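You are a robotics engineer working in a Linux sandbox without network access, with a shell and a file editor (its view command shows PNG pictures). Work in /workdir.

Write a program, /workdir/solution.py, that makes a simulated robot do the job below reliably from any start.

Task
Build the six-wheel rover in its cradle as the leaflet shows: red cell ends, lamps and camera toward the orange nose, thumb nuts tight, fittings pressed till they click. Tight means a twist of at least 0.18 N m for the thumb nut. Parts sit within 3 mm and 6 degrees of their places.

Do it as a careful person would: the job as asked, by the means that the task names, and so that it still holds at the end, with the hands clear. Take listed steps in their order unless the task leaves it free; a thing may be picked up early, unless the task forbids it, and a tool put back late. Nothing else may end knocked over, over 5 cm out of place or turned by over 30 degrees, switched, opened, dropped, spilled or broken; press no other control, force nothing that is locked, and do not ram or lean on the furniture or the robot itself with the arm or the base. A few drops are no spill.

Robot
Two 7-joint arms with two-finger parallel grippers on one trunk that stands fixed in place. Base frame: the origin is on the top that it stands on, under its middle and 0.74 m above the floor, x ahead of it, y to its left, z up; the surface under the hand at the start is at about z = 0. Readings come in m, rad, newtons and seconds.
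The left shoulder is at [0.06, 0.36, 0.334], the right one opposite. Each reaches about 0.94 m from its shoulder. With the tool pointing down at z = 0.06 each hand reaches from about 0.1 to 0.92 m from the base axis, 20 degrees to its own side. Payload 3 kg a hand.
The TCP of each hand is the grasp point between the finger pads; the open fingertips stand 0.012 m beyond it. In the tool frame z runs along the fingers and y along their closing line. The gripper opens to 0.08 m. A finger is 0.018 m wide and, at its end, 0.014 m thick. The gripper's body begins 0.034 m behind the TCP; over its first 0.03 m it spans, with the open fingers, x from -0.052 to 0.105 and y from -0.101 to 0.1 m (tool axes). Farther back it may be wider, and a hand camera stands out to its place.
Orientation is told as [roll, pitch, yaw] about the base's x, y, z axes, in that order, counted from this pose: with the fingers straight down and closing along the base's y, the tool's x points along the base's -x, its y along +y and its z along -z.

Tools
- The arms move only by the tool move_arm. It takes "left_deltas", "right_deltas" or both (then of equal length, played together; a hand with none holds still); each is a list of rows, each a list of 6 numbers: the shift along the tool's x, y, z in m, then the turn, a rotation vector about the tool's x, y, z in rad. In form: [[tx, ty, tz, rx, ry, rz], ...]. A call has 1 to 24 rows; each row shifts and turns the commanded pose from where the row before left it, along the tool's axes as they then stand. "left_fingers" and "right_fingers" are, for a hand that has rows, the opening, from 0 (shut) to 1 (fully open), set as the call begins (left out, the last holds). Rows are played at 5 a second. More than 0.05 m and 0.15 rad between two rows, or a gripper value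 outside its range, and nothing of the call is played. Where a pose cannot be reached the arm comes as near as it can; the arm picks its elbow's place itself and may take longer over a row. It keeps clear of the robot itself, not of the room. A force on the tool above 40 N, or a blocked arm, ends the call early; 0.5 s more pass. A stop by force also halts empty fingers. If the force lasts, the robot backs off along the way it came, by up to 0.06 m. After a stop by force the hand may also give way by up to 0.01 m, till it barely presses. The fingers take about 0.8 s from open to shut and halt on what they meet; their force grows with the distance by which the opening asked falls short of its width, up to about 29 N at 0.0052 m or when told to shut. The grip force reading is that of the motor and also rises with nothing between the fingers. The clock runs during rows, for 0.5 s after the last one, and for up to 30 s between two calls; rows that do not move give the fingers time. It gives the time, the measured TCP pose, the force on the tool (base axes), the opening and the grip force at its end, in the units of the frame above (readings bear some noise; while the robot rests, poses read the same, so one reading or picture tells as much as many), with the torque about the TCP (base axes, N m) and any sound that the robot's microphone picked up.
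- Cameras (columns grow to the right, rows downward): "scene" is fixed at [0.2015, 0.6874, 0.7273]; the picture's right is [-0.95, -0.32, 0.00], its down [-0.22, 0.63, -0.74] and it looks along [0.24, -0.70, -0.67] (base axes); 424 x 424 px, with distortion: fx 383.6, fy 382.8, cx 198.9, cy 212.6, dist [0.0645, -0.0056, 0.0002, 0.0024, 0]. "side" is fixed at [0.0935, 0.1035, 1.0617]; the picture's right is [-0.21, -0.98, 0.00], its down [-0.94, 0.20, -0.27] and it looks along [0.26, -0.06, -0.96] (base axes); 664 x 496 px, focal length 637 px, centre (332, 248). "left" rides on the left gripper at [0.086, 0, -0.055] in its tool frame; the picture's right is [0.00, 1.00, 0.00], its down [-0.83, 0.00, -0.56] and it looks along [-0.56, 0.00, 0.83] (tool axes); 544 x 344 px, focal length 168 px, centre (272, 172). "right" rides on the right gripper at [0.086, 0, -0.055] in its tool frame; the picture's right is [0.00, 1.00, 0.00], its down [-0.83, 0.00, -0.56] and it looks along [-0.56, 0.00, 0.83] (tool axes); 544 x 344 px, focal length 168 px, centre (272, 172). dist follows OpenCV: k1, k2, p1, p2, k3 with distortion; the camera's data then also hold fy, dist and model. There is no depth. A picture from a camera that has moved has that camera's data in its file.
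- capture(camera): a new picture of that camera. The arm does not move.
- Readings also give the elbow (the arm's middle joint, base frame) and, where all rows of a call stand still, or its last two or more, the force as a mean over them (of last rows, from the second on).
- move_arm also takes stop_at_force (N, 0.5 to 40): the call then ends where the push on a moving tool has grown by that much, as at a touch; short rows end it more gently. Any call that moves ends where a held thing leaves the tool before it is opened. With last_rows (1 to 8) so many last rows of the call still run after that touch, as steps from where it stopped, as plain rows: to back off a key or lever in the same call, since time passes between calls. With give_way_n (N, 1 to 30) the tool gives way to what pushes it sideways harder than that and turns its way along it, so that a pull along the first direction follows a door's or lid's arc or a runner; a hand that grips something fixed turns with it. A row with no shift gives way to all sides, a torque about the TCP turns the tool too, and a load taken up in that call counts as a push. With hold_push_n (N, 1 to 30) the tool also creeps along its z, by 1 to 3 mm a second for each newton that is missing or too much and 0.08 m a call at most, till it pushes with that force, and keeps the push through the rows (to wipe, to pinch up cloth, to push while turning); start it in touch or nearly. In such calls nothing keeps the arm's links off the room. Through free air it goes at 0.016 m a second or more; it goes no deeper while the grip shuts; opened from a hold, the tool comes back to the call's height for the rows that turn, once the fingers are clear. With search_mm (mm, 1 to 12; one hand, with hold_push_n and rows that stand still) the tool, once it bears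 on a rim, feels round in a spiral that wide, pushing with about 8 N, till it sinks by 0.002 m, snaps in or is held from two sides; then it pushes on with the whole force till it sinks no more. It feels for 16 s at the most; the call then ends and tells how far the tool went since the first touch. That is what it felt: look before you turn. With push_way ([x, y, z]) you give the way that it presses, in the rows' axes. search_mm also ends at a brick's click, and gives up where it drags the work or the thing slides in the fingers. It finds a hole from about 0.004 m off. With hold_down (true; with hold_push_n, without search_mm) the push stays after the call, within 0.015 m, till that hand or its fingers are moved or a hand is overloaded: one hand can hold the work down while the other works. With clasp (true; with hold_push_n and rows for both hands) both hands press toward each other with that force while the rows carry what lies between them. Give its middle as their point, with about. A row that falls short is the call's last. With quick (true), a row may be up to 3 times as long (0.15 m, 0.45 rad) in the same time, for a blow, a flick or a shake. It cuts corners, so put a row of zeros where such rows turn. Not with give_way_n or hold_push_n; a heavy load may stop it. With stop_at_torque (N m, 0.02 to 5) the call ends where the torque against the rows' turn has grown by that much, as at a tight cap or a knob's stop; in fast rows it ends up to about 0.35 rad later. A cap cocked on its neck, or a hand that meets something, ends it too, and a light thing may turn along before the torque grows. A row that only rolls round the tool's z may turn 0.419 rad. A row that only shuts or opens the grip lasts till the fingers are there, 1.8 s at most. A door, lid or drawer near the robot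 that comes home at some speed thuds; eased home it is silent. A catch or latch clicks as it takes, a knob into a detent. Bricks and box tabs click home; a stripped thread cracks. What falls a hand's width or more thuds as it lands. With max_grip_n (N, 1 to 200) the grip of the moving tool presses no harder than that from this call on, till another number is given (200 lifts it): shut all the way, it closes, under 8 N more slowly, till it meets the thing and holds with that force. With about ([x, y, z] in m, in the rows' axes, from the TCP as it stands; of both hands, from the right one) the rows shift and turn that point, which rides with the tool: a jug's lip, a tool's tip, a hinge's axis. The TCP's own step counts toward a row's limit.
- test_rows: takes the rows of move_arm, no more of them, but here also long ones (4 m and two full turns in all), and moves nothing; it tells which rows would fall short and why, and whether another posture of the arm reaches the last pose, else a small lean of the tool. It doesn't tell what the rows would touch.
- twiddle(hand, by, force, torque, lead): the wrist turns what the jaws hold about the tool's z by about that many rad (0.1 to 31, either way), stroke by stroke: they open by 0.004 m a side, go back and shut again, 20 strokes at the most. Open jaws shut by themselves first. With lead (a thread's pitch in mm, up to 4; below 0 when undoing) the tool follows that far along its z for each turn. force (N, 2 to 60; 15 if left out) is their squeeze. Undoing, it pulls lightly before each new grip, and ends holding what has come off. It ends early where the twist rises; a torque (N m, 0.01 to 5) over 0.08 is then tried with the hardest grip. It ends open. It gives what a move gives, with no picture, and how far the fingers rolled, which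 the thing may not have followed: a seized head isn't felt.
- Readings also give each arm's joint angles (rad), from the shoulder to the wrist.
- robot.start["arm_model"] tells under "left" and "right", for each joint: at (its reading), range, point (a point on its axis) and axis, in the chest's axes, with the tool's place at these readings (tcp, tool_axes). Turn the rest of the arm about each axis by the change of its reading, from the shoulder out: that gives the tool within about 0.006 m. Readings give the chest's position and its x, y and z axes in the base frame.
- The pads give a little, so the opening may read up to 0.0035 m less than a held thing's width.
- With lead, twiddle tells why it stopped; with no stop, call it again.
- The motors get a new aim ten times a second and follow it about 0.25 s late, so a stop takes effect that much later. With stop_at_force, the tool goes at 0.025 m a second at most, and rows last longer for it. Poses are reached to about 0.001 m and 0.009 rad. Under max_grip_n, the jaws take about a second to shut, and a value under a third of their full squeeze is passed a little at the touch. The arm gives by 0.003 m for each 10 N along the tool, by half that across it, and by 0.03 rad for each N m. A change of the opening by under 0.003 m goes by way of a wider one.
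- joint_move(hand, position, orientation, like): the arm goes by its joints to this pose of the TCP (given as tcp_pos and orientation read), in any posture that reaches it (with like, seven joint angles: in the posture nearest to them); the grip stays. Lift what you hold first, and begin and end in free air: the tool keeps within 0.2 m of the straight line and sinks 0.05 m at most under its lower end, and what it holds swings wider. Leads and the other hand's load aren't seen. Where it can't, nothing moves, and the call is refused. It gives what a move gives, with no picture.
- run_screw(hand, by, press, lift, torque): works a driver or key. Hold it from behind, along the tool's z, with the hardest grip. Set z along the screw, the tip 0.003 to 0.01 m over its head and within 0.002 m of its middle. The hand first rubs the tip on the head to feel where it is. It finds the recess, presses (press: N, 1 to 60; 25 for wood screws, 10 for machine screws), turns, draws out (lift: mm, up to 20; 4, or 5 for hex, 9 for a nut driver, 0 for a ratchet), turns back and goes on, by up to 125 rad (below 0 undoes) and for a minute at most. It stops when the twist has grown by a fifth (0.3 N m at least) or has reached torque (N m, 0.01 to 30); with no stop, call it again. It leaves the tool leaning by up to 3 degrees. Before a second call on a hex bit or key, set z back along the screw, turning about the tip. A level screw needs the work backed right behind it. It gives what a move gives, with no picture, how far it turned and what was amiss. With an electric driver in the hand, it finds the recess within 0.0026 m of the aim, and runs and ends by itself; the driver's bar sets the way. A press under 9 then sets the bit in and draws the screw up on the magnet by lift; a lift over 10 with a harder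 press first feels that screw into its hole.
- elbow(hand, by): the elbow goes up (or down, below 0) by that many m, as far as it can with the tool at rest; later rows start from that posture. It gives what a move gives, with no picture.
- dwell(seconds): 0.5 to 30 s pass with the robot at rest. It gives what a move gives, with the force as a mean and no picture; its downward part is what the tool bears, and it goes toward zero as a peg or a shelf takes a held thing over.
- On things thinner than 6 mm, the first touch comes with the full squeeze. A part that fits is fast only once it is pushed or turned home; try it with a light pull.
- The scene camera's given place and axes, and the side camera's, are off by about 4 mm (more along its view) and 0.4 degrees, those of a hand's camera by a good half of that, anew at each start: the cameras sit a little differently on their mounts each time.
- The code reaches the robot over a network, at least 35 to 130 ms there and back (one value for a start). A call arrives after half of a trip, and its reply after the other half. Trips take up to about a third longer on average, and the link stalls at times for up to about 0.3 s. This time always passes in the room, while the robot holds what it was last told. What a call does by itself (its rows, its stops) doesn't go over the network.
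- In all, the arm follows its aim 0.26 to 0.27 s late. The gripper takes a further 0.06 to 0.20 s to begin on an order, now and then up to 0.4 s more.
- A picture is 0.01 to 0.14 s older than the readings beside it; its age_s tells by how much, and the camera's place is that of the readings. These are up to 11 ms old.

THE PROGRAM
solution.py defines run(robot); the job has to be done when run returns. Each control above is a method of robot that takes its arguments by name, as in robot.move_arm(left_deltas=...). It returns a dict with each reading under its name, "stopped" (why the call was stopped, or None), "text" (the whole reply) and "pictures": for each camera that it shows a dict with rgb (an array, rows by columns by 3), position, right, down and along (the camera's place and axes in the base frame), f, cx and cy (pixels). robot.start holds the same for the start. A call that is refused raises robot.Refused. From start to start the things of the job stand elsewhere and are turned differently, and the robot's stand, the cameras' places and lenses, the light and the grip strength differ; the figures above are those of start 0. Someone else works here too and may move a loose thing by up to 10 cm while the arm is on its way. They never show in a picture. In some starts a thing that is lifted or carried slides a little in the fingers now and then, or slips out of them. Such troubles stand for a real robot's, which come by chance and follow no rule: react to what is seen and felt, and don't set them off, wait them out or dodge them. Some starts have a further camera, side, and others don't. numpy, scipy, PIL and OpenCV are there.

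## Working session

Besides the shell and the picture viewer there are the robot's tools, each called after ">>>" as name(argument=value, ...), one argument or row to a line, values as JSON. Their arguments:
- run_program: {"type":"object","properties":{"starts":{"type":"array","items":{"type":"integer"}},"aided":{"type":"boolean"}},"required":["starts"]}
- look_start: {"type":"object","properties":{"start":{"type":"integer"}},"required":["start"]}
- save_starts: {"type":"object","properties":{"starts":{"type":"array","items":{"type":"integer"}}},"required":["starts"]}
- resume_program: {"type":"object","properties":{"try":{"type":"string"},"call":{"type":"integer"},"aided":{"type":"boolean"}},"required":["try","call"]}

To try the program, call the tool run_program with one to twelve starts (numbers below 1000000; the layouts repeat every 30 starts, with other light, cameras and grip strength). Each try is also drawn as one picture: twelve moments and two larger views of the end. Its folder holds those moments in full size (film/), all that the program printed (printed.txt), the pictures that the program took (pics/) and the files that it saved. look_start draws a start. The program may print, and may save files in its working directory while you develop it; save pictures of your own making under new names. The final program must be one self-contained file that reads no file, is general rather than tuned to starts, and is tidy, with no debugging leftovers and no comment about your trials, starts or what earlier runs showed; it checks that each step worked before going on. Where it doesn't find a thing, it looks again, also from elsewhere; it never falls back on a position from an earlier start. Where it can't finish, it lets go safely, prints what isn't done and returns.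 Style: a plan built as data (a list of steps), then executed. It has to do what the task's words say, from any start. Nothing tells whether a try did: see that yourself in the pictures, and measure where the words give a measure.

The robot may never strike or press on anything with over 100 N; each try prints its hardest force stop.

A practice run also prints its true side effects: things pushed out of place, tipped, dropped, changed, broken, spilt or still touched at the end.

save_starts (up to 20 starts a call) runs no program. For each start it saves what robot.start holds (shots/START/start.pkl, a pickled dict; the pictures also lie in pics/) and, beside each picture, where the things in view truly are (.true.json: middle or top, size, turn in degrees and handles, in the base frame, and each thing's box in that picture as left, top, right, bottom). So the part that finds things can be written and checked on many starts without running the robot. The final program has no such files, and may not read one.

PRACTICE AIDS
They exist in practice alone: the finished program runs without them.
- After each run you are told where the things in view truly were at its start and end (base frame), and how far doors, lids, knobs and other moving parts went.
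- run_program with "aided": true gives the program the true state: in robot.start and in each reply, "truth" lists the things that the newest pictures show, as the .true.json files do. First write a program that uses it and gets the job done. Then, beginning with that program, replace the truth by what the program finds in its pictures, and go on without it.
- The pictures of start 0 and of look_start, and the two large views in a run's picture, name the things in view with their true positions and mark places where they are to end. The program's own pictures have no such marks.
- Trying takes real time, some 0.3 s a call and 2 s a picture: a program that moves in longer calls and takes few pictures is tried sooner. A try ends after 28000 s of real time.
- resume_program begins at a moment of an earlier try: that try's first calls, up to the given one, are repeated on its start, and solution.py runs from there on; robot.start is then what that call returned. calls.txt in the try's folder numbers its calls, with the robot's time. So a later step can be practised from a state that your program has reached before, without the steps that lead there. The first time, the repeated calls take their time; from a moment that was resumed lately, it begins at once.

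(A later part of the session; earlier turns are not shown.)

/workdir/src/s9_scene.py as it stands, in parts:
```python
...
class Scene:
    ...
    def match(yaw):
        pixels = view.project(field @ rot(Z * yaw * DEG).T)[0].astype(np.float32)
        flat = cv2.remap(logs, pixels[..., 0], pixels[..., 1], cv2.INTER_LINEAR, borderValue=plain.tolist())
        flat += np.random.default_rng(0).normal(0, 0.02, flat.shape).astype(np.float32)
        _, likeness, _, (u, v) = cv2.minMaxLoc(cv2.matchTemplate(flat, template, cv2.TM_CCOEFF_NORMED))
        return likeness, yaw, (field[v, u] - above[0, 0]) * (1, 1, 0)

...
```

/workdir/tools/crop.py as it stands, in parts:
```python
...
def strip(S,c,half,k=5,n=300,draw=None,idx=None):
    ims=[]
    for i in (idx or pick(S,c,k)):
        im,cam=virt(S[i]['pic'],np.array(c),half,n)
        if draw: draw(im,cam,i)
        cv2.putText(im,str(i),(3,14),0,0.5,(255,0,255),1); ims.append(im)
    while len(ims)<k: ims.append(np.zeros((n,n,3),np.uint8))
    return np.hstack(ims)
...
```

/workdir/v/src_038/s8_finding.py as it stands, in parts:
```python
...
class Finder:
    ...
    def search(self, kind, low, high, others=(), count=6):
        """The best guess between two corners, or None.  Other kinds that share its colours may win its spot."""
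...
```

```bash
cd /workdir; cat src/s9_scene.py
```

```text
from s8_finding import *  # SECTION

# ======================================================================================
# What is where.
# ======================================================================================

WORK_AREA, WHOLE_TABLE = ((-460, -300), (460, 340)), ((-560, -380), (560, 400))
ACCEPTABLE, SURE_LEAD = 0.3, 12     # merit of a guess, and its lead
SURVEY_POINTS = np.array([(110, -170, 10), (350, -130, 10), (350, 60, 10), (320, 225, 10), (130, 130, 10)], float)


class Scene:
    """All that is known to be on the table."""

    def __init__(self, hands):
        self.hands, self.parts, self.missing = hands, [], list(CONTENTS)
        self.doubted = {}   # missing parts that something unknown may only have hidden, and the pictures that belied them
        supports = ground_solids() + furniture_solids() + cradle_solids()
        self.furniture = Body(Shape(supports + leaflet_solids()), pose())
        self.chassis = Body(Shape(chassis_solids()), pose())
        self.robot_shape = Shape(robot_solids([hand.arm.points[0] for hand in hands]))
        self.unseen = [Body(Shape([box('unseen', 470, 330, (0, 100))]), pose())]
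        self.floor, self.roof = (Relief().with_bodies([Body(Shape(solids), pose())]) for solids in (supports, leaflet_solids()))
        self.rooms = {}

    @property
    def robot(self):
        return Body(self.robot_shape, self.hands[0].base)

    def lying(self, *without):
        """The parts that are in no hand."""
        return [p for p in self.parts if p not in without and all(p is not hand.load for hand in self.hands)]

    def loose(self):
        return [p for p in self.lying() if not p.step]

    def room(self, *without, added=()):
        bodies = [self.chassis, *self.lying(*without), *self.unseen, *added]
        key = b''.join(body.place.tobytes() for body in bodies + [self.robot])
        room = self.rooms.pop(key, None) or Room(self.floor.with_bodies(bodies), self.roof, [self.robot])
        self.rooms = dict(list(self.rooms.items())[-1:] + [(key, room)])
        return room

    def ground(self, without=None):
        return self.floor.with_bodies([self.chassis, *self.lying(without)]).grown(-1, 0)

    def sight(self, view, without=None):
        return Sight(view, [self.furniture, self.chassis, self.robot, *self.lying(without)])

    def cover(self, view, *without):
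        """The inverse depth of all else in a picture."""
        bodies = [body for body in (self.furniture, self.chassis, *self.lying()) if body not in without]
        if view.hand.load:
            bodies.append(Body(view.hand.load.shape, view.tool @ view.hand.held))
        return cv2.dilate(view.draw(bodies)[0], np.ones((3, 3), np.uint8))

    def rover(self):
        return [self.chassis] + [part for part in self.parts if part.step]

    def carrier(self, step):
        """The body that the step's part is to sit on."""
        return next((part for part in self.rover()[1:] if part.kind is step.on), self.chassis)

    def seat(self, step):
        return self.carrier(step).place @ step.seat

    def on_seat(self, step):
        """The loose parts that take up room of the step's seat."""
        seat = self.seat(step)
        return [part for part in self.loose() if np.linalg.norm((part.middle - seat[:3, 3])[:2]) < part.kind.radius + step.kind.radius + 20
                and Relief().with_bodies([part]).grown(2, 2).clearance(seat[None], step.kind.cloud)[0] < 0]

    def measure_rover(self, step, views):
        """Brings the rover's place up to date by the edges of what the step's part is to sit on."""
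        bodies = [self.carrier(step)] + [part for part in self.rover()[1:] if part.step.on is step.on]
        shape = Shape([solid for body in bodies for solid in moved(body.shape.solids, body.place)])
        belief = stiffness_at(self.seat(step), (1, 1, 0.15), (0.05, 0.05, 0.5))
        change, support = fit_edges(Body(shape, pose()), views, [self.cover(v, *bodies) for v in views], belief, (5, 3, 2, 1.5), 3)
        if support > 0.25:
            for body in self.rover():
                body.place = twist(untwist(change) * (1, 1, 0, 0, 0, 1)) @ body.place

    def height_in_seat(self, part, step, views, heights, least_support):
        """How far the pictures show the part over the step's seat; infinite if it is not in line with that."""
        kind, seat, covers = part.kind, self.seat(step), [self.cover(view, part) for view in views]
        place, support = max((fit_edges(Body(kind.shape, shifted(seat, height * Z)), views, covers, stiffness(1, 2), (5, 4, 3, 2, 1.5))
                              for height in heights), key=lambda fit: fit[1])
        height = (apply(place, kind.middle) - apply(seat, kind.middle))[2]
        shift, turn = kind.apart(shifted(seat, height * Z), place)
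        belied = any(self.sight(view, part).belies(Part(kind.shape, place, kind)) for view in views)
        return height if support > least_support and shift < 2.2 and turn < 5 * DEG and not belied else np.inf

    def lose(self, part):
        self.parts.remove(part)
        self.missing = sorted(self.missing + [part.kind], key=CONTENTS.index)

    def find_missing(self, views, low, high):
        """Searches the pictures for all that is missing, between two corners."""
        sights, wanted = [self.sight(view) for view in views], list(self.missing)
        while wanted and sights:
            part = next((p for p, view in self.doubted.items() if p.kind is wanted[0] and not self.sight(view).belies(p)), None)
            if part is None:
                finder = Finder(sights, self.ground())
                guess = finder.search(wanted[0], low, high, self.missing)
                if guess and guess.kind is not wanted[0]:
                    guess = max(guess, finder.search(guess.kind, low, high) or guess, key=lambda g: g.merit)
                if guess is None or guess.merit < ACCEPTABLE:
                    wanted = [kind for kind in wanted if kind is not wanted[0]]
                    continue
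                same = [p for p in self.doubted if p.kind is guess.kind and p.kind.apart(p.place, guess.place) < (4,)]
                part = same[0] if same else Part(guess.kind.shape, guess.place, guess.kind)
                part.place, part.merit = guess.place, guess.merit
            self.parts.append(part)
            self.missing.remove(part.kind)
            self.doubted = {p: view for p, view in self.doubted.items() if p is not part and p.kind in self.missing}
            if part.kind in wanted:
                wanted.remove(part.kind)
            for sight in sights:
                sight.add([part])


def cradle_in(view, shape):
    """The pose at which the shape best matches a picture from high above, and how well it does (-1 to 1)."""
    def grid(xs, ys, z):
        return np.stack(np.meshgrid(np.arange(*xs, 3.0), np.arange(*ys, 3.0), [z]), -1)[:, :, 0]

    above, field = grid((-165, 166), (-69, 70), 500), grid((-540, 541), (-540, 541), 30)
    solids = shape.cast(above.reshape(-1, 3), np.tile(-Z, (above[..., 0].size, 1)))[1]
    hues = np.array([[1, -1, 0], [0, 0.6, -0.6], [0, 0.1, 0]], np.float32).T
    tones = np.log([rgb for rgb, *_ in PALETTE.values()] + [PALETTE['grey'][0]]).astype(np.float32) @ hues
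    template = cv2.blur(tones[colour_numbers(shape.solids)[solids]].reshape(above.shape), (3, 3))
    logs = np.log(view.rgb + np.float32(12)) @ hues
    logs[~view.free] = plain = np.median(logs[view.free], 0)

    def match(yaw):
        pixels = view.project(field @ rot(Z * yaw * DEG).T)[0].astype(np.float32)
        flat = cv2.remap(logs, pixels[..., 0], pixels[..., 1], cv2.INTER_LINEAR, borderValue=plain.tolist())
        flat += np.random.default_rng(0).normal(0, 0.02, flat.shape).astype(np.float32)
        _, likeness, _, (u, v) = cv2.minMaxLoc(cv2.matchTemplate(flat, template, cv2.TM_CCOEFF_NORMED))
        return likeness, yaw, (field[v, u] - above[0, 0]) * (1, 1, 0)

    _, yaw, _ = max(map(match, range(0, 360, 6)), key=lambda found: found[0])
    likeness, yaw, origin = max(map(match, yaw + np.arange(-4, 5)), key=lambda found: found[0])
    return pose(r=rot(Z * yaw * DEG)) @ pose(origin), likeness


class Lookout:
    """Takes the hands' cameras round and keeps the scene up to date."""

    def __init__(self, mover, scene):
        self.mover, self.scene, self.hands = mover, scene, scene.hands

    def empty_hands(self):
        return [hand for hand in self.hands if hand.load is None]

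    def overview(self, hand, aside=50, ahead=400):
        side = np.sign(hand.arm.points[0, 1])
        self.mover.travel(hand, hand.base @ pose((ahead, aside * side, 300), rot(Y * 0.5) @ TOOL_DOWN))
        return hand.look()

    def find_cradle(self):
        """Makes the cradle the origin of the world."""
        shape = Shape(self.scene.furniture.shape.solids + self.scene.chassis.shape.solids)
        for hand, aside, ahead in ((hand, *at) for at in ((50, 400), (250, 450), (120, 480)) for hand in self.hands):
            cradle, likeness = cradle_in(self.overview(hand, aside, ahead), shape)
            if likeness > 0.65:
                for each in self.hands:
                    each.base = inv(cradle) @ each.base
                return
        raise Trouble('the cradle with the chassis is not to be seen')

    def calibrate(self, hand):
        """Measures the camera's seat against the chassis, and returns the pictures taken for that."""
        end, views = np.sign(hand.base[0, :3] @ hand.arm.points[0]), [self.overview(hand)]
        tools = np.array([tool_pose((30 * end, 30, 140), 0, 43), tool_pose((20, 0, 135), -83, 6),
                          tool_pose((-40 * end, 20, 135), 0, -6), tool_pose((-20, 0, 135), 83, 6)])
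        for tool, cost, joints in zip(tools, *self.mover.posture_cost(hand, self.scene.room(), tools)):
            with noting_trouble():
                if np.isfinite(cost):
                    self.mover.travel(hand, tool, joints)
                    views.append(hand.look())
                else:
                    views.append(self.mover.look_at(PLATE_TOP * Z, 200, [hand], seen_from=[v.eye for v in views], slant=30))
        if calibrate(hand, views, Shape(chassis_solids() + cradle_solids())) < 0.4:
            raise Trouble(f'the {hand.name} camera does not show the chassis where it should')
        return views

    def sweep(self, hand, shift=(0, 0, 0), slant=0):
        """Pictures of the hand's half of the table."""
        end, views = np.sign(hand.base[0, :3] @ hand.arm.points[0]), []
        for point in (SURVEY_POINTS + shift) * (end, 1, 1):
            with noting_trouble():
                views.append(self.mover.look_at(point, 250, [hand], slant=slant))
        return views

    def survey(self):
        self.find_cradle()
        views = [view for hand in self.hands for view in self.calibrate(hand) + self.sweep(hand)]
        self.scene.find_missing(views, *WORK_AREA)
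        if self.scene.missing:
            self.search_table(1)
        self.scene.unseen = []

    def search_table(self, rounds=3):
        """Looks all over the table, each time from elsewhere, till nothing is missing."""
        for shift, slant in (((-30, 40, 0), 20), ((50, -50, 0), 0), ((-90, -60, 0), 35))[:rounds]:
            views = []
            for hand in sorted(self.empty_hands(), key=lambda hand: hand in self.mover.parked):
                views += self.sweep(hand, shift, slant)
                self.review(views)
                self.scene.find_missing(views, *WHOLE_TABLE)
                if not self.scene.missing:
                    return

    def review(self, views):
        """Takes the loose parts that the pictures belie for missing, and returns where they were."""
        sights = [self.scene.sight(view) for view in views]
        gone = {part: sight.view for part in self.scene.loose() for sight in sights if sight.belies(part)}
        for part in gone:
            self.scene.lose(part)
        self.scene.doubted.update(gone)
        return [part.middle for part in gone]

    def search_round(self, point):
        """Looks for what is missing near the point, and then all over the table."""
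        views, point = [], point * (1, 1, 0) + 20 * Z
        for slant in (0, 30, 40, 40):
            with noting_trouble():
                views.append(self.mover.look_at(point, 250, self.empty_hands(), seen_from=[v.eye for v in views], slant=slant))
            if len(views) > 1:
                self.review(views[-2:])
                self.scene.find_missing(views, point[:2] - 170, point[:2] + 170)
            if not self.scene.missing:
                return
        self.search_table()

    def take_stock(self):
        """Looks at the rover from three sides, and searches for the parts that have come off it or were never plainly seen."""
        views = []
        for _ in range(3):
            with noting_trouble():
                views.append(self.mover.look_at(70 * Z, 260, self.hands, seen_from=[v.eye for v in views], slant=40))
        sights = [self.scene.sight(view) for view in views]
        for part in self.scene.lying():
            if sum(sight.belies(part) for sight in sights) > 1 if part.step else part.merit < CONVINCING:
                self.scene.lose(part)
        if self.scene.missing:
            self.search_round(np.zeros(3))

    def close_look(self, part, earlier):
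        """One more picture of the part from near by, from another side than the earlier ones."""
        slant = 40 if earlier else 15
        return self.mover.look_at(part.middle, 125 + 1.1 * part.kind.radius, self.empty_hands(), part, [v.eye for v in earlier], slant)

    def inspect(self, part):
        """Measures a loose part from near by, from as many sides as it takes.  Returns whether it is still there."""
        views, kind = [], part.kind
        for _ in range(5):
            views.append(self.close_look(part, views))
            gone = self.review(views[-1:])
            if gone:
                self.search_round(np.mean(gone, 0))
            if part not in self.scene.parts:
                return False
            if len(views) > 1:
                finder = Finder([self.scene.sight(view, part) for view in views], self.scene.ground(part))
                poses = np.r_[[part.place], finder.rough(kind, apply(part.place, kind.marker), finder.sights)[0]]
                guess = finder.best_way_round(kind, poses, finder.sights)
                if guess.merit > ACCEPTABLE:
                    part.place, part.merit = guess.place, guess.merit
                if guess.merit > CONVINCING - 0.05 * len(views) and guess.lead > SURE_LEAD:
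                    break
        if guess.merit > ACCEPTABLE:
            return True
        self.scene.lose(part)
        self.search_round(part.middle)
        return False
```

```bash
cd /workdir; cat dev/lg.py dev/sm.py | head -70; python dev/sm.py 040 | cut -c1-220 | head -30; python dev/lg.py 040_start26 731 737 -v | cut -c1-420
```

```text
"""lg.py RUN [from [to]] [-v]: short view of a log"""
import sys,re,glob
v='-v' in sys.argv; a=[x for x in sys.argv[1:] if x!='-v']
d=sorted(glob.glob(f"/workdir/runs/{a[0]}*"),key=len)[0]; lo=int(a[1]) if len(a)>1 else 0; hi=int(a[2]) if len(a)>2 else 1e9; n=0
for l in open(d+'/log.txt'):
    l=l.rstrip(); m=re.match(r'#(\d+)',l)
    if m:
        n=int(m.group(1))
        if not v and not re.search('stopped|heard|REFUSED|reach|twiddle',l): continue
        l=re.sub(r' push_way=\[.*?\]| t=[\d.]+| move_arm|the (left|right) tool went since the first touch|\((left|right) hand\)|stopped in row \d+ ','',l)
        if not v: l=re.sub(r' F \[.*?\]','',l)
    if lo<=n<=hi: print(l.replace(', ',',').replace('-0.0','0').replace('.0,',',').replace('.0]',']')[:(600 if 'scene' in l and v else 200)])
"""sm.py RUN: one line of troubles per try"""
import sys,glob,re
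for d in sorted(glob.glob(f'/workdir/runs/{sys.argv[1]}_*')):
    n=0; out=[]
    for l in open(d+'/log.txt'):
        m=re.match(r'#(\d+)',l); n=int(m.group(1)) if m else n
        if l.startswith('!!') and not l.startswith(('!! Done','!! Not done')): out.append(f'  #{n} '+re.sub(r'In step \d+, | at x = | mm|; the commanded.*|stopped \(\w+ hand\): |Going on without that: ',' ',l[3:].strip())[:130])
        elif m and re.search(r'heard: (?!snap( \||$))',l): out.append(f'  #{n} '+l[l.index('heard'):].strip()[:40])
        elif l.startswith(('END','Traceback','> shove')): out.append(f'  #{n} '+l.strip()[:110])
    print(d.split('/')[-1]); print('\n'.join(out if len(out)<16 else out[:11]+['  ...']+out[-4:]))
040_start21
  #103  cell -40 : the left hand was stopped ( the arm was blocked (hand on something outside) 
  #114  cell -40 : the left hand was stopped ( the force on the tool passed its limit at 40 N (the readings are from after the stop) 
  #121 > shove cell left c=3.15 tilt 33 w=0.0 g=[-58, -20, -5] at [-245, 294, 18] up [ 0.01 -0.12 -0.99] [-9, 22, 0]
  #136 > shove cell left c=2.03 tilt 33 w=0.0 g=[-25, -27, 22] at [-257, 255, 0] up [-0.   -0.1   0.99] [-22, -9, 0]
  #140  cell -40 : the left hand was stopped ( the arm was blocked (hand on something outside) 
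  #145 > shove cell left c=2.47 tilt 33 w=0.0 g=[-26, -37, 10] at [-256, 258, 1] up [-0.01 -0.36  0.93] [-22, -9, 0]
  #148  cell -40 : the left hand was stopped ( the arm was blocked (hand on something outside) 
  #155  cell -40 : the left hand was stopped ( the arm was blocked (hand on something outside) 
  #162 > shove cell left c=3.98 tilt 47 w=0.0 g=[-59, 21, 24] at [-245, 296, 0] up [ 0.01 -0.1   1.  ] [-9, 22, 0]
  #189  cell -40 : the thumb nut is not where it was.
  #196 > shove cell left c=4.23 tilt 33 w=0.0 g=[-28, -34, 20] at [-256, 257, 0] up [ 0.   -0.12  0.99] [-22, -9, 0]
  ...
  #295  cell -40 : the left hand was stopped ( the arm was blocked (hand on something outside) 
  #300 > shove cell left c=8.39 tilt 33 w=0.0 g=[-56, -30, 21] at [-262, 240, 0] up [-0.01 -0.07  1.  ] [-34, -34, 0]
  #755  solar panel 0 : the fingers did not get down to the solar panel.
  #883 END done 19 troubles 14 t=1791 cpu 185 mem 409
040_start25
  #347  lamp bar 128 : the right hand did not arrive (right hand out of reach, approached as far as the arm can: row 1 (row 1: the arm wo
  #506  solar panel 0 : the solar panel is no longer where it was.
  #513  solar panel 0 : the solar panel is not where it was.
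  #634 END done 19 troubles 3 t=1393 cpu 92 mem 377
040_start26
  #199  blue wheel -70 : the blue wheel does not go in.
  #277  blue wheel 0 : the left hand did not arrive (stopped in row 2 (left hand): the held thing left the tool 
  #511  bumper -128 : the bumper is not where it was.
  #529  bumper -128 : the right hand did not arrive (stopped in row 2 (right hand): the force on the tool changed by as much as was asked
  #537  bumper -128 : something is in the way where the bumper was to be put down.
  #703  thumb nut 96 : the thumb nut is not where it was.
  #734  thumb nut 96 : the left hand did not arrive (left hand out of reach, approached as far as the arm can: row 1 (row 1: the arm woul
#731 left=1 stop_at_force=16.0 -> [255.7,390.9,53.8] F [0.9,0.6,0.1] op 24.0
#732 pic 231 left
  fit fitted sup 0.67 [-0.1,0,-0.1,0,-0.1,0]
  fit fitted sup 0.72 [-0.6,0.1,2,0,-1.2,0.1]
  fit fitted sup 0.66 [-0.2,0.1,0.9,-0.1,-1,0]
  fit fitted sup 0.72 [0.1,0,-0.2,0,-0.6,0]
  fit fitted sup 0.65 [0.9,0,-1.7,-0.1,-0.4,0]
  fit fitted sup 0.46 [1,0,-2.4,-0.1,-2.2,0]
  fit fitted sup 0.44 [0.8,0,-2.1,0.1,-5.7,0]
  fit fitted sup 0.42 [-0.2,0,0,0,-1.4,0]
  fit fitted sup 0.57 [0.1,-0.1,-0.3,0.2,-1.1,0.1]
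  fit fitted sup 0.56 [0,0,-0.5,0.1,-2.5,0]
  fit fitted sup 0.60 [-0.4,0,-0.5,0,-4.5,0]
  fit fitted sup 0.49 [0.6,0.1,-2,-0.1,-4.3,0]
  fit fitted sup 0.62 [0.8,0.1,0.1,-0.1,3.4,0]
  fit fitted sup 0.48 [-0.6,0.1,1.8,-0.1,2.1,0]
> put left c=0.93 tilt 40 w=24.4 g=[6,0,19] at [-117,-201,0] up [0. 0. 1.]
#733 left=1 stop_at_force=8.0 -> [256.7,390.7,90.7] F [0.1,-0.5,-1] op 24.0 left hand out of reach,approached as far as the arm can: row 1 (row 1: the arm would meet the robot's body; short by 0.007 m
#734 left=1 stop_at_force=8.0 -> [255.2,390.9,53.7] F [0.3,-0.2,0.1] op 24.0
!! In step 7,thumb nut at x = 96 mm: the left hand did not arrive (left hand out of reach,approached as far as the arm can: row 1 (row 1: the arm would meet the robot's body; short by 0.007 m and 0.0 
== #734 step 7,thumb nut at x = 96 mm cpu 128
#735 pic 232 left
  fit fitted sup 0.68 [-0.1,0,-0.1,0,-0.1,0]
  fit fitted sup 0.62 [-0.6,0.1,2.2,0,-0.5,0.1]
  fit fitted sup 0.71 [-0.2,0.1,0.9,-0.1,-0.9,0]
  fit fitted sup 0.67 [0.2,0,-0.3,-0.1,-0.6,0]
  fit fitted sup 0.63 [0.9,0,-1.7,-0.1,-0.5,0]
  fit fitted sup 0.49 [1.2,0,-2.5,-0.1,-1.7,0]
  fit fitted sup 0.42 [0.8,0,-2.1,0.1,-5.8,0]
  fit fitted sup 0.41 [0,0,-0.2,0,-1.6,0]
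  fit fitted sup 0.51 [0.1,0,-0.3,0.1,-0.9,0.1]
  fit fitted sup 0.44 [0,0,-0.4,0.1,-2.4,0]
  fit fitted sup 0.61 [-0.3,0,-0.6,-0.1,-4.2,0]
  fit fitted sup 0.46 [0.7,0.1,-2.2,-0.1,-3.8,0]
  fit fitted sup 0.68 [0.9,0.1,0,-0.1,3.3,0]
  fit fitted sup 0.53 [-0.5,0.1,1.7,-0.1,2.2,0]
> put left c=0.71 tilt 40 w=24.4 g=[6,0,19] at [-117,-201,0] up [0. 0. 1.]
#736 left=1 stop_at_force=8.0 -> [255.5,390.8,83.7] F [0.5,0.1,-0.1] op 24.0 left hand out of reach,approached as far as the arm can: row 1 (row 1: the arm would meet the robot's body; short by 0.014 
#737 left=1 stop_at_force=8.0 -> [254.5,391.1,53.2] F [0.6,-0.6,-0.8] op 24.0
!! In step 7,thumb nut at x = 96 mm: the left hand did not arrive (left hand out of reach,approached as far as the arm can: row 1 (row 1: the arm would meet the robot's body; short by 0.014 m and 0.0 
== #737 step 7,thumb nut at x = 96 mm cpu 129
```

```bash
cd /workdir; python dev/lg.py 040_start27 531 540 -v | cut -c1-600; echo; python dev/lg.py 040_start28 696 704 -v | cut -c1-500
```

```text
#531 pic 155 right
  fit fitted sup 0.93 [-0.5,0,-0.1,0,-0.2,0]
  fit fitted sup 0.23 [-0.1,0,-0.6,0,0.1,0]
  fit fitted sup 0.96 [0.2,0,2.1,-0.1,1,0]
  fit fitted sup 0.98 [-0.1,0,-0.6,-0.1,0.6,0]
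  fit fitted sup 0.29 [0.1,0,0.7,0,0.1,0]
  fit fitted sup 0.37 [0.1,0,0.6,0,-1,0]
  fit fitted sup 0.42 [0,0,0.1,-0.1,2.7,0]
  fit fitted sup 0.39 [-0.1,0,-0.6,0,-0.8,0]
  fit fitted sup 0.31 [-0.1,0,-0.5,0,0,0]
  fit fitted sup 0.27 [0,0,0.1,0,0.4,0]
  fit fitted sup 0.96 [0,0,-1,-0.1,-6.2,0]
  fit fitted sup 0.33 [-0.1,0,-0.6,0,4,0]
  fit fitted sup 0.94 [-0.3,0,-0.2,-0.1,7,0]
  fit fitted sup 0.55 [0.1,0,0.7,0,3.5,0]
  fit measure_rover sup 0.82 [0.1,-0.1,0,0,0,0]
> insert from [ 0.1  0.4 18.1]
#532 right=10 stop_at_force=7.0 -> [300.3,-195.1,93.3] F [0.8,-0.1,0.7] op 23.9 head pan,tilt: [-0.232,1.084] | : force
  rel [0.  0.2 6.1] F [0.1 0.8 0.7] T [05 02  0.01]
#533 twiddle by=31 force=30 torque=0.25 lead=1.25 -> [302.2,-194.5,91] F [-0.7,0.4,0.5] op 37.2 head pan,tilt: [-0.232,1.084] | fingers rolled: 7.697 | strokes: 9
#534 twiddle by=31 force=30 torque=0.25 lead=1.25 -> [301.4,-195.5,88.4] F [-2.8,-2.3,0.3] op 24.2 head pan,tilt: [-0.232,1.084] | fingers rolled: 3.857 | strokes: 7 | stopped: the arm has no room for
#535 twiddle by=31 force=30 torque=0.25 lead=1.25 -> [301.2,-194.1,86] F [-2.9,-2,-0.4] op 23.8 head pan,tilt: [-0.232,1.084] | fingers rolled: 3.857 | strokes: 7 | stopped: the arm has no room for th
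#536 twiddle by=31 force=30 torque=0.25 lead=1.25 -> [301.3,-195,83.3] F [-0.6,-2.8,0.4] op 24.1 head pan,tilt: [-0.232,1.084] | fingers rolled: 3.857 | strokes: 7 | stopped: the arm has no room for t
#537 right=2 stop_at_force=8.0 -> [301.4,-194.3,87.1] F [-3.1,-4.2,-0.9] op 23.8 right hand out of reach,approached as far as the arm can: row 1 (row 1: joint 4,7 at its end (1 is at the shoulder); sh
  tight False [-0.8  1.3 -0.1]
== #537 step 7,thumb nut at x = 96 mm cpu 85
#538 right=1 stop_at_force=8.0 -> [302.2,-194.2,88.3] F [-3.1,-4.3,3.7] op 24.1 right hand out of reach,approached as far as the arm can: row 1 (row 1: joint 4,7 at its end (1 is at the shoulder); sho
#539 right=1 stop_at_force=8.0 -> [302.2,-194.1,88.3] F [-1.6,-6.6,7.2] op 24.1 head pan,tilt: [-0.232,1.084]
!! Going on without that: the right hand did not arrive (stopped in row 1 (right hand): the force on the tool changed by as much as was asked; the commanded pose now lies on the row's line,as far alon
#540 right=1 stop_at_force=8.0 -> [302.3,-192.7,94.7] F [0,3.1,-5.4] op 24.1 right hand out of reach,approached as far as the arm can: row 1 (row 1: joint 4,7 at its end (1 is at the shoulder); short 

#696 right=1 stop_at_force=8.0 -> [377.4,-11.3,141] F [-0.2,-0.1,-0.5] op 12.0
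#697 pic 202 right
  fit fitted sup 0.84 [0.1,0,0,0,0.1,0]
  fit fitted sup 0.82 [0.1,0,0,0,-0.2,0.1]
  fit fitted sup 0.85 [-0.1,0,-1,0.1,-2,0]
  fit fitted sup 0.80 [0.3,0.1,1.1,0.1,-1,0.1]
  fit fitted sup 0.69 [0.1,0.1,-0.2,-0.1,1.4,0.1]
  fit fitted sup 0.68 [-0.1,0.1,-0.9,-0.1,-0.4,-0.1]
  fit fitted sup 0.59 [0,0.1,-0.5,0.1,-0.1,0]
  fit fitted sup 0.60 [0,0.1,-0.4,0,-0.2,0]
  fit fitted sup 0.65 [0,0,-0.3,0,-0.5,0]
  fit fitted sup 0.59 [0,0.1,-0.5,0,1.4,0]
  fit fitted sup 0.70 [0.1,0.1,0.7,0.1,-4,0.1]
  fit fitted sup 0.59 [0,0.1,1.3,-0.2,-3.7,0.3]
  fit fitted sup 0.74 [0.1,0,-0.4,0.5,-0.2,0.1]
  fit fitted sup 0.79 [-0.2,0,-0.2,0.8,0.7,0]
  fit measure_rover sup 0.76 [-0.3,-0.1,0,0,0,0.1]
> insert from [-0.2 -0.1 12.1]
#698 right=7 stop_at_force=7.0 -> [378.2,-10.3,136.8] F [-0.5,-0.8,2] op 12.0 : force
  rel [-1.2  0.7  7.9] F [ 0.8 -0.5  2. ] T [ 0.01  0.04 04]
#699 right=5 hold_push_n=20.0 search_mm=4 -> [377.6,-3.5,127.8] F [0.5,0.7,2.7] op 12.0 : [0005,0.0069,0088] | : it sank and bears again,or is held from two sides; the commanded pose is now the measur
  rel [-8.   0.1 -1.1] F [-0.7  0.5  2.7] T [-0.   03  0.01]
#700 right=5 hold_push_n=20.0 -> [378.3,-1.1,126.6] F [-3.6,1.9,19.3] op 12.0
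  rel [-10.4   0.8  -2.3] F [-1.9 -3.6 19.3] T [-0.18 08  0.01]
#701 right=1 f=0.368 -> [378,-1.1,126.6] F [-1,0.9,0.4] op 29.6
#702 right=2 stop_at_force=8.0 -> [377.4,-6.4,164] F [0,-0.3,-0.2] op 29.6
== #702 step 9,mast at x = 62 mm cpu 94
#703 right=3 -> [377.9,17.1,218.5] F [-0.8,-0.8,-0.3] op 29.6
#704 pic 203 right
```

```bash
cd /workdir; python - <<'E'
import glob,re,numpy as np
for d in sorted(glob.glob('runs/03[5-9]_*')+glob.glob('runs/040_*')):
    hand=None; out=[]
    for l in open(d+'/log.txt'):
        m=re.match(r'#(\d+) .*?(left|right)=',l)
        if m: hand=m.group(2)
        if 'twiddle' in l and l.startswith('#'):
            p=np.array(eval(re.search(r'-> (\[.*?\])',l).group(1)))
            sh=np.array([60,360 if hand=='left' else -360,334])
            st=np.linalg.norm(p+[0,0,207]-sh)
            why=re.search(r'stopped: (.{0,22})',l)
            r=re.search(r'rolled: ([\d.]+)',l)
            out.append(f"{hand[0]}{st:.0f}:{float(r.group(1)):.0f}{'T' if 'rose to the torque' in l else '' if not why else '['+why.group(1)+']'}")
    e=[l.strip() for l in open(d+'/log.txt') if l.startswith('END')]
    print(d[5:], ' '.join(out)[:170], e[0][4:45] if e else '')
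E
grep -h -o "leant on[^|]*" runs/0*/log.txt | cut -c1-150 | sed 's/[0-9]\+/N/g' | sort | uniq -c | sort -rn | head -5; grep -h "leant" runs/040_start27/log.txt | head -2 | cut -c1-400
```

```text
035_start0  done 10 troubles 24 t=720 cpu 83 mem 317 
035_start10 r394:19 r394:16 r394:3T r542:18 r542:16 r543:4T done 19 troubles 2 t=1470 cpu 96 mem 318
035_start12 r362:21 r363:16 r362:2T r500:16 r500:16 r500:5T done 19 troubles 3 t=1382 cpu 99 mem 313
035_start13 l584:21 l584:16 l584:1T r500:20 r501:16 r501:2T done 19 troubles 0 t=1156 cpu 77 mem 318
035_start15 r429:21 r429:16 r428:1T l362:21 l363:16 l363:1T done 19 troubles 0 t=1182 cpu 81 mem 322
035_start2 l499:21 l499:16 l499:1T l362:16 l362:16 l362:6T done 19 troubles 3 t=1482 cpu 111 mem 323
035_start20 l430:21 l430:16 l430:0T r607:19 r607:16 r607:2T done 19 troubles 6 t=1818 cpu 140 mem 351
035_start9 r428:16 r428:16 r429:5T l363:16 l362:17 l363:5T done 19 troubles 10 t=1618 cpu 144 mem 31
     18 leant on something, up to N N 
      1 leant on something, up to N N
#559 t=1169.2 joint_move  -> [338.0, -255.9, 179.2] F [0.4, -0.4, 0.1] op 77.6 the left forearm leant on something, up to 10 N | head pan, tilt: [-0.232, 1.084]
#561 t=1173.8 joint_move  -> [301.4, -73.1, 147.5] F [-0.7, -0.1, 0.2] op 77.6 the left forearm leant on something, up to 14 N | head pan, tilt: [-0.232, 1.084] | heard: popTraceback (most recent call last):
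  File "<stdin>", line 4, in <module>
FileNotFoundError: [Errno 2] No such file or directory: 'runs/036_start1/log.txt'
```

```bash
cd /workdir; cat dev/harness.py | cut -c1-200 | head -120; cat dev/ed.py; cat src/head.txt
```

```text
"""development harness: logs, snapshots, resume"""
import sys,re,os,json,pickle,builtins,traceback,resource,io; sys.path[:0]=['/workdir/src','/workdir/dev']
os.environ['OMP_NUM_THREADS']=os.environ['OPENBLAS_NUM_THREADS']='1'
import s12_job,s11_handling,s9_scene,s8_finding,s10_planning
from s12_job import *
from rec import *
np.set_printoptions(suppress=True,precision=2,linewidth=200)
KINDS=list(dict.fromkeys(CONTENTS))
def shared(robot): return [robot]+KINDS+[k.shape for k in KINDS]+PLAN
def dump(obj,robot,path):
    ids={id(o):i for i,o in enumerate(shared(robot))}
    class P(pickle.Pickler):
        def persistent_id(s,o): return ids.get(id(o))
    P(open(path,'wb')).dump(obj)
def restore(robot,path):
    class U(pickle.Unpickler):
        def persistent_load(s,i): return shared(robot)[i]
    job=U(open(path,'rb')).load(); sc=job.scene; new=Scene(job.hands); sc.roof,sc.floor,sc.furniture=new.roof,new.floor,new.furniture
    mv=job.mover
    for k,v in vars(Mover(robot,job.hands,sc)).items(): vars(mv).setdefault(k,v)
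    for p in sc.parts: vars(p).setdefault('merit',1.0)
    return job
def snapshot(job,rb):
    sc=job.scene; bare,floor,rooms=sc.roof,sc.floor,sc.rooms; sc.roof,sc.floor,sc.rooms=None,None,{}
    dump(job,rb,f'snap_{rb.n}.pkl'); sc.roof,sc.floor,sc.rooms=bare,floor,rooms
I=lambda v:np.round(v).astype(int).tolist()
tl=lambda T:np.arccos(-T[2,2].clip(-1,1))/DEG
def tw(T): return (untwist(T)/[1,1,1,DEG,DEG,DEG]).round(1).tolist()
def watch(cls,name,before=None,after=None):
    fn=getattr(cls,name)
    def w(*a,**k):
        if before: before(*a,**k)
        r=fn(*a,**k)
        if after: after(r,*a,**k)
        return r
    setattr(cls,name,w)
def instrument(rb):
    say=rb.say
    def fitlog(r,body,views,*a,**k):
        who=sys._getframe(2).f_code.co_name.replace('<genexpr>','seat'); P=views[-1].tool if who=='fitted' else pose(apply(body.place,body.shape.centres.mean(0)))
        say('  fit',who,'sup %.2f'%r[1],tw(inv(P)@r[0]@inv(body.place)@P))
    watch(s11_handling,'fit_edges',after=fitlog)
    watch(Job,'advance',before=lambda j,st:(snapshot(j,rb),say(f'== #{rb.n} {st} cpu {time.process_time():.0f}')))
    watch(Finder,'best_way_round',after=lambda g,*a:sys._getframe(2).f_code.co_name=='inspect' and say('  guess',g.kind.name,I(apply(g.place,g.kind.middle)),'up',g.place[2,:3].round(2),'m %.2f s %.2f 
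    def pre(sc,*a): rb.had=list(sc.parts)
    watch(Scene,'find_missing',before=pre,after=lambda r,sc,*a:say('  scene +',[(p.kind.name,I(p.middle)) for p in sc.parts if p not in rb.had],'missing',[k.name for k in sc.missing]))
    watch(Scene,'lose',before=lambda sc,p:say('  lose',p.kind.name,I(p.middle),sys._getframe(2).f_code.co_name))
    ch=lambda c:f'{c.hand.name} c={c.cost:.2f} tilt {tl(c.tool):.0f} w={c.width:.1f} g={I((inv(c.place)@c.tool)[:3,3])} at {I(c.place[:3,3])} up {c.place[2,:3].round(2)}'
    watch(Handler,'take',before=lambda s,p,c:say('> take',p.kind.name,ch(c)))
    watch(Handler,'put_down',before=lambda s,h,c:say('> put',ch(c)))
    watch(Handler,'shove',before=lambda s,p,c:say('> shove',p.kind.name,ch(c),I(c.stroke)))
    watch(Handler,'offer',before=lambda s,h,st,c:say('> offer',ch(c)))
    watch(s9_scene,'fit_edges',after=fitlog)
    watch(Scene,'height_in_seat',after=lambda r,*a,**k:say('  height %.1f'%r))
    watch(Mover,'route',after=lambda r,m,h,*a:len(r)>2 and say('  route via',len(r)-2))
    def ins(s,h,st,tool,*a): rb.goal=(h,tool); say('> insert from',(h.pose-tool)[:3,3].round(1))
    watch(Handler,'insert',before=ins,after=lambda r,*a:setattr(rb,'goal',None))
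    rb.goal=None
    watch(Hand,'move',after=lambda r,h,*a,**k:rb.goal and say('  rel',(h.pose-rb.goal[1])[:3,3].round(1),'F',h.force.round(1),'T',h.torque.round(2)))
    watch(Handler,'tighten',after=lambda r,s,h,tool:say('  tight',r,(h.pose-tool)[:3,3].round(1)))
def make(resume=None,until=None):
    def run(robot):
        rb=Rec(robot); out=builtins.print; instrument(rb); notes=[]
        def quiet(*a,**k):
            if 'file' in k: return out(*a,**k)
            rb.say('!!',*a); notes.append(' '.join(map(str,a)))
        builtins.print=quiet
        try:
            if resume:
                d,n=resume; job=restore(rb,f'/workdir/runs/{d}/snap_{n}.pkl'); rb.n=n
                for h in job.hands:
                    if 'left_tcp_pos' in robot.start: h.note(robot.start)
                if until: del PLAN[len(PLAN)-len(job.not_done())+until:]
                try: job.build()
                except Trouble as t: print('Giving up',t)
                if not until: job.finish()
            else: s12_job.run(rb)
        except Exception: rb.say(traceback.format_exc()); notes.append('CRASH '+traceback.format_exc().strip().split('\n')[-1])
        finally: builtins.print=out
        done=sum(n.startswith('Done') for n in notes); rest=[n for n in notes if not n.startswith(('Done','Not done'))]
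        msg=f'done {done} troubles {len(rest)} t={rb.t:.0f} cpu {time.process_time():.0f} mem {resource.getrusage(0).ru_maxrss//1024} '+(rest[-1][:100] if rest and done<19 else '')
        rb.say('END',msg); print(msg)
    return run
def sub(f,a,b,n=1):
    f='/workdir/src/'+[x for x in __import__('os').listdir('/workdir/src') if x.startswith(f+'_') and x.endswith('.py')][0]
    s=open(f).read(); assert s.count(a)==n,(f,a,s.count(a)); open(f,'w').write(s.replace(a,b))
def fn(f,name,new):
    """replaces a function or method"""
    import re
    f='/workdir/src/'+[x for x in __import__('os').listdir('/workdir/src') if x.startswith(f+'_') and x.endswith('.py')][0]
    s=open(f).read(); m=list(re.finditer(r'^( *)def '+name+r'\(',s,re.M)); assert len(m)==1,(name,len(m)); m=m[0]
    e=re.compile(r'\n\n+(?= {0,%d}\S)|\n*\Z'%len(m.group(1))).search(s,m.end())
    open(f,'w').write(s[:m.start()]+new.strip('\n')+s[e.start():] if new.strip() else s[:m.start()].rstrip('\n')+s[e.start():])
"""Builds the six-wheel rover in its cradle.

The leaflet's steps are the list PLAN.  The hands' cameras find the cradle and the parts by matching models of them
to the pictures.  For each step a part is measured from near by, picked up in a hold that also suits its seat, and
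pushed or screwed home; the click or the twist, and a picture, tell whether that worked.
"""
```

```bash
cd /workdir; python - <<'E'
import glob,re,os,numpy as np
for d in sorted(glob.glob('runs/03[7-9]_*')+glob.glob('runs/040_*')):
    hand=None; out=[]
    if not os.path.exists(d+'/log.txt'): continue
    for l in open(d+'/log.txt'):
        m=re.match(r'#(\d+) .*?(left|right)=',l)
        if m: hand=m.group(2)
        if 'twiddle' in l and l.startswith('#'):
            p=np.array(eval(re.search(r'-> (\[.*?\])',l).group(1)))
            sh=np.array([60,360 if hand=='left' else -360,334])
            st=np.linalg.norm(p+[0,0,207]-sh)
            why=re.search(r'stopped: (.{0,12})',l)
            r=re.search(r'rolled: ([\d.]+)',l)
            out.append(f"{hand[0]}{st:.0f}:{float(r.group(1)):.0f}{'T' if 'rose to the torque' in l else '' if not why else '['+why.group(1)+']'}")
    e=[l.strip() for l in open(d+'/log.txt') if l.startswith('END')]
    print(d[5:], ' '.join(out)[:110], e[0][4:33] if e else '')
E
```

```text
037_start0  done 7 troubles 21 t=1986 cpu
037_start1 r429:16 r429:16 r430:5T l362:21 l362:16 l363:2T done 19 troubles 1 t=1341 cpu
037_start16 l584:21 l584:16 l584:3T r501:21 r501:16 r501:2T done 19 troubles 2 t=1309 cpu
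037_start18 r429:16 r429:16 r429:5T l363:19 l363:16 l363:3T done 19 troubles 9 t=1486 cpu
037_start19 l540:19 l541:16 l541:3T r543:18 r542:16 r543:4T done 18 troubles 33 t=2648 cp
037_start21  done 1 troubles 15 t=943 cpu 
037_start23 r394:16 r393:16 r394:6T l394:19 l394:16 l394:2T done 19 troubles 1 t=1205 cpu
037_start4 l501:19 l500:16 l500:3T l363:16 l363:16 l362:6T done 19 troubles 2 t=1481 cpu
038_start17 l460:20 l460:16 l460:8T r628:18 r629:16 r628:4T done 19 troubles 3 t=1422 cpu
038_start21  done 1 troubles 16 t=1031 cpu
038_start22 l584:21 l584:16 l584:2T l429:19 l429:16 l429:2T done 19 troubles 19 t=1680 cp
038_start24 r429:16 r429:16 r430:5T r585:17 r585:16 r586:5T done 19 troubles 3 t=1498 cpu
038_start26 l499:17 l499:16 l499:6T l362:16 l362:16 l362:7T done 19 troubles 17 t=2158 cp
038_start29  done 8 troubles 131 t=1146 cp
038_start7 l584:19 l584:16 l584:3T l429:19 l428:16 l428:4T done 19 troubles 0 t=1296 cpu
038_start8 r429:21 r429:16 r429:1T l362:16 l363:16 l363:7T done 19 troubles 2 t=1538 cpu
040_start21 r428:21 r429:16 r429:1T r584:17 r584:16 r584:5T done 19 troubles 14 t=1791 cp
040_start25 l584:17 l583:16 l583:6T l427:7 l427:15 l427:9[the force on] l427:0[the jaws are] l429:7T done 19 troubles 3 t=1393 cpu
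040_start26 l499:17 l499:16 l499:5T r586:17 r586:16 r586:5T done 19 troubles 33 t=2128 cp
040_start27 r296:8 r295:4[the arm has ] r296:4[the arm has ] r296:4[the arm has ] done 11 troubles 34 t=5307 cp
040_start28 l500:19 l499:11 l504:10 l502:1[the force on] l500:1T l363:20 l362:17 l362:4T done 19 troubles 3 t=1629 cpu
040_start29 l607:19 l606:16 l605:2T r431:19 r432:16 r432:2T done 19 troubles 1 t=1490 cpu
```

```bash
cd /workdir; grep -h -A3 -B2 "twiddle" runs/040_start25/log.txt | grep -v "  fit" | tail -32 | cut -c1-330 | sed 's/ by=31 force=30 torque=0.25 lead=1.25//' | grep -v "^--" | cut -c1-260 | head -24; echo; grep -h "twiddle" runs/040_start28/log.txt | head -5| sed 's/ by=31 force=30 torque=0.25 lead=1.25//' | cut -c1-300
```

```text
#416 t=692.4 move_arm left=5 hold_push_n=10.0 push_way=[-0.0, -0.0, 1.0] search_mm=4 -> [351.0, -145.9, 93.0] F [0.1, 0.4, 1.2] op 23.5 the left tool went since the first touch: [-0.0002, -0.0019, -0.0058] | stopped in row 5 (left hand): it sank and bears agai
  rel [ 2.2 -0.4  6.3] F [-0.4  0.1  1.2] T [-0.06 -0.   -0.05]
#417 t=755.4 twiddle -> [349.8, -145.4, 90.7] F [0.5, 0.0, 0.2] op 38.0 fingers rolled: 16.581 | strokes: 6
#418 t=818.5 twiddle -> [349.6, -144.8, 88.8] F [0.6, -0.9, 1.0] op 37.7 fingers rolled: 15.533 | strokes: 6
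#419 t=855.2 twiddle -> [349.3, -145.2, 87.9] F [0.1, 0.7, 0.8] op 37.7 fingers rolled: 5.603 | strokes: 4 | stopped: the twist at the wrist rose to the torque asked for
#420 t=857.7 move_arm left=2 stop_at_force=8.0 -> [349.3, -146.0, 132.8] F [-0.1, -0.7, -0.1] op 37.7 
  tight True [ 2.3 -2.1 46.1]
#421 pic 119 left
#455 t=922.3 move_arm left=9 stop_at_force=7.0 -> [349.7, 46.9, 92.9] F [0.3, -0.3, 0.7] op 23.9 stopped in row 7 (left hand): force
  rel [0.3 0.4 6.5] F [0.3 0.3 0.7] T [-0.03  0.01 -0.  ]
#456 t=982.2 twiddle -> [349.1, 47.0, 93.5] F [-0.3, 0.3, 0.2] op 37.4 fingers rolled: 7.121 | strokes: 8
#457 t=1044.9 twiddle -> [349.1, 47.3, 93.6] F [0.2, 0.1, -0.4] op 37.5 fingers rolled: 15.359 | strokes: 6
#458 t=1083.4 twiddle -> [347.8, 46.8, 95.2] F [-1.1, 0.0, 0.0] op 3.9 stopped: the force on the tool passed its limit at 40 N (the readings are from after the stop); the commanded pose is now the measured one | fingers rolled: 8.552 | strokes: 4
#459 t=1085.5 twiddle -> [347.9, 46.8, 95.1] F [-0.2, -0.1, -0.1] op 0.0 fingers rolled: 0.0 | strokes: 0 | stopped: the jaws are shut, and hold nothing
#460 t=1087.9 move_arm left=2 stop_at_force=8.0 -> [346.7, 46.4, 139.8] F [-0.7, -0.6, 1.2] op 0.0 
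  tight False [ 0.8 -2.6 53.4]
== #460 step 7, thumb nut at x = -96 mm cpu 75
#471 t=1105.8 move_arm left=3 stop_at_force=7.0 -> [349.8, 46.9, 82.7] F [0.0, 0.0, 0.6] op 23.7 stopped in row 3 (left hand): force
  rel [0.  0.  1.4] F [-0.  -0.   0.6] T [-0.04  0.01 -0.02]
#472 t=1142.2 twiddle -> [349.6, 46.8, 81.5] F [0.2, 0.1, -1.0] op 38.2 fingers rolled: 6.72 | strokes: 5 | stopped: the twist at the wrist rose to the torque asked for
#473 t=1144.6 move_arm left=2 stop_at_force=8.0 -> [349.9, 47.2, 126.1] F [-0.2, -0.2, -0.6] op 38.2 
  tight True [-0.3  0.1 44.8]
#474 pic 133 left

#538 t=966.0 twiddle -> [349.3, -46.8, 94.1] F [-0.4, 0.5, 0.0] op 37.5 fingers rolled: 18.675 | strokes: 7
#539 t=1029.8 twiddle -> [347.3, -47.1, 92.6] F [-0.4, -0.4, -0.5] op 37.5 fingers rolled: 11.345 | strokes: 6
#540 t=1098.1 twiddle -> [349.7, -50.3, 91.5] F [0.1, 0.0, -0.1] op 37.2 fingers rolled: 10.455 | strokes: 8
#541 t=1103.5 twiddle -> [346.7, -51.2, 93.8] F [0.3, 0.1, -0.2] op 0.0 stopped: the force on the tool passed its limit at 40 N (the readings are from after the stop); the commanded pose is now the measured one | fingers rolled: 0.716 | strokes: 1
#553 t=1139.5 twiddle -> [349.7, -45.9, 88.5] F [0.0, 0.1, 0.9] op 38.1 fingers rolled: 0.524 | strokes: 2 | stopped: the twist at the wrist rose to the torque asked for
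```

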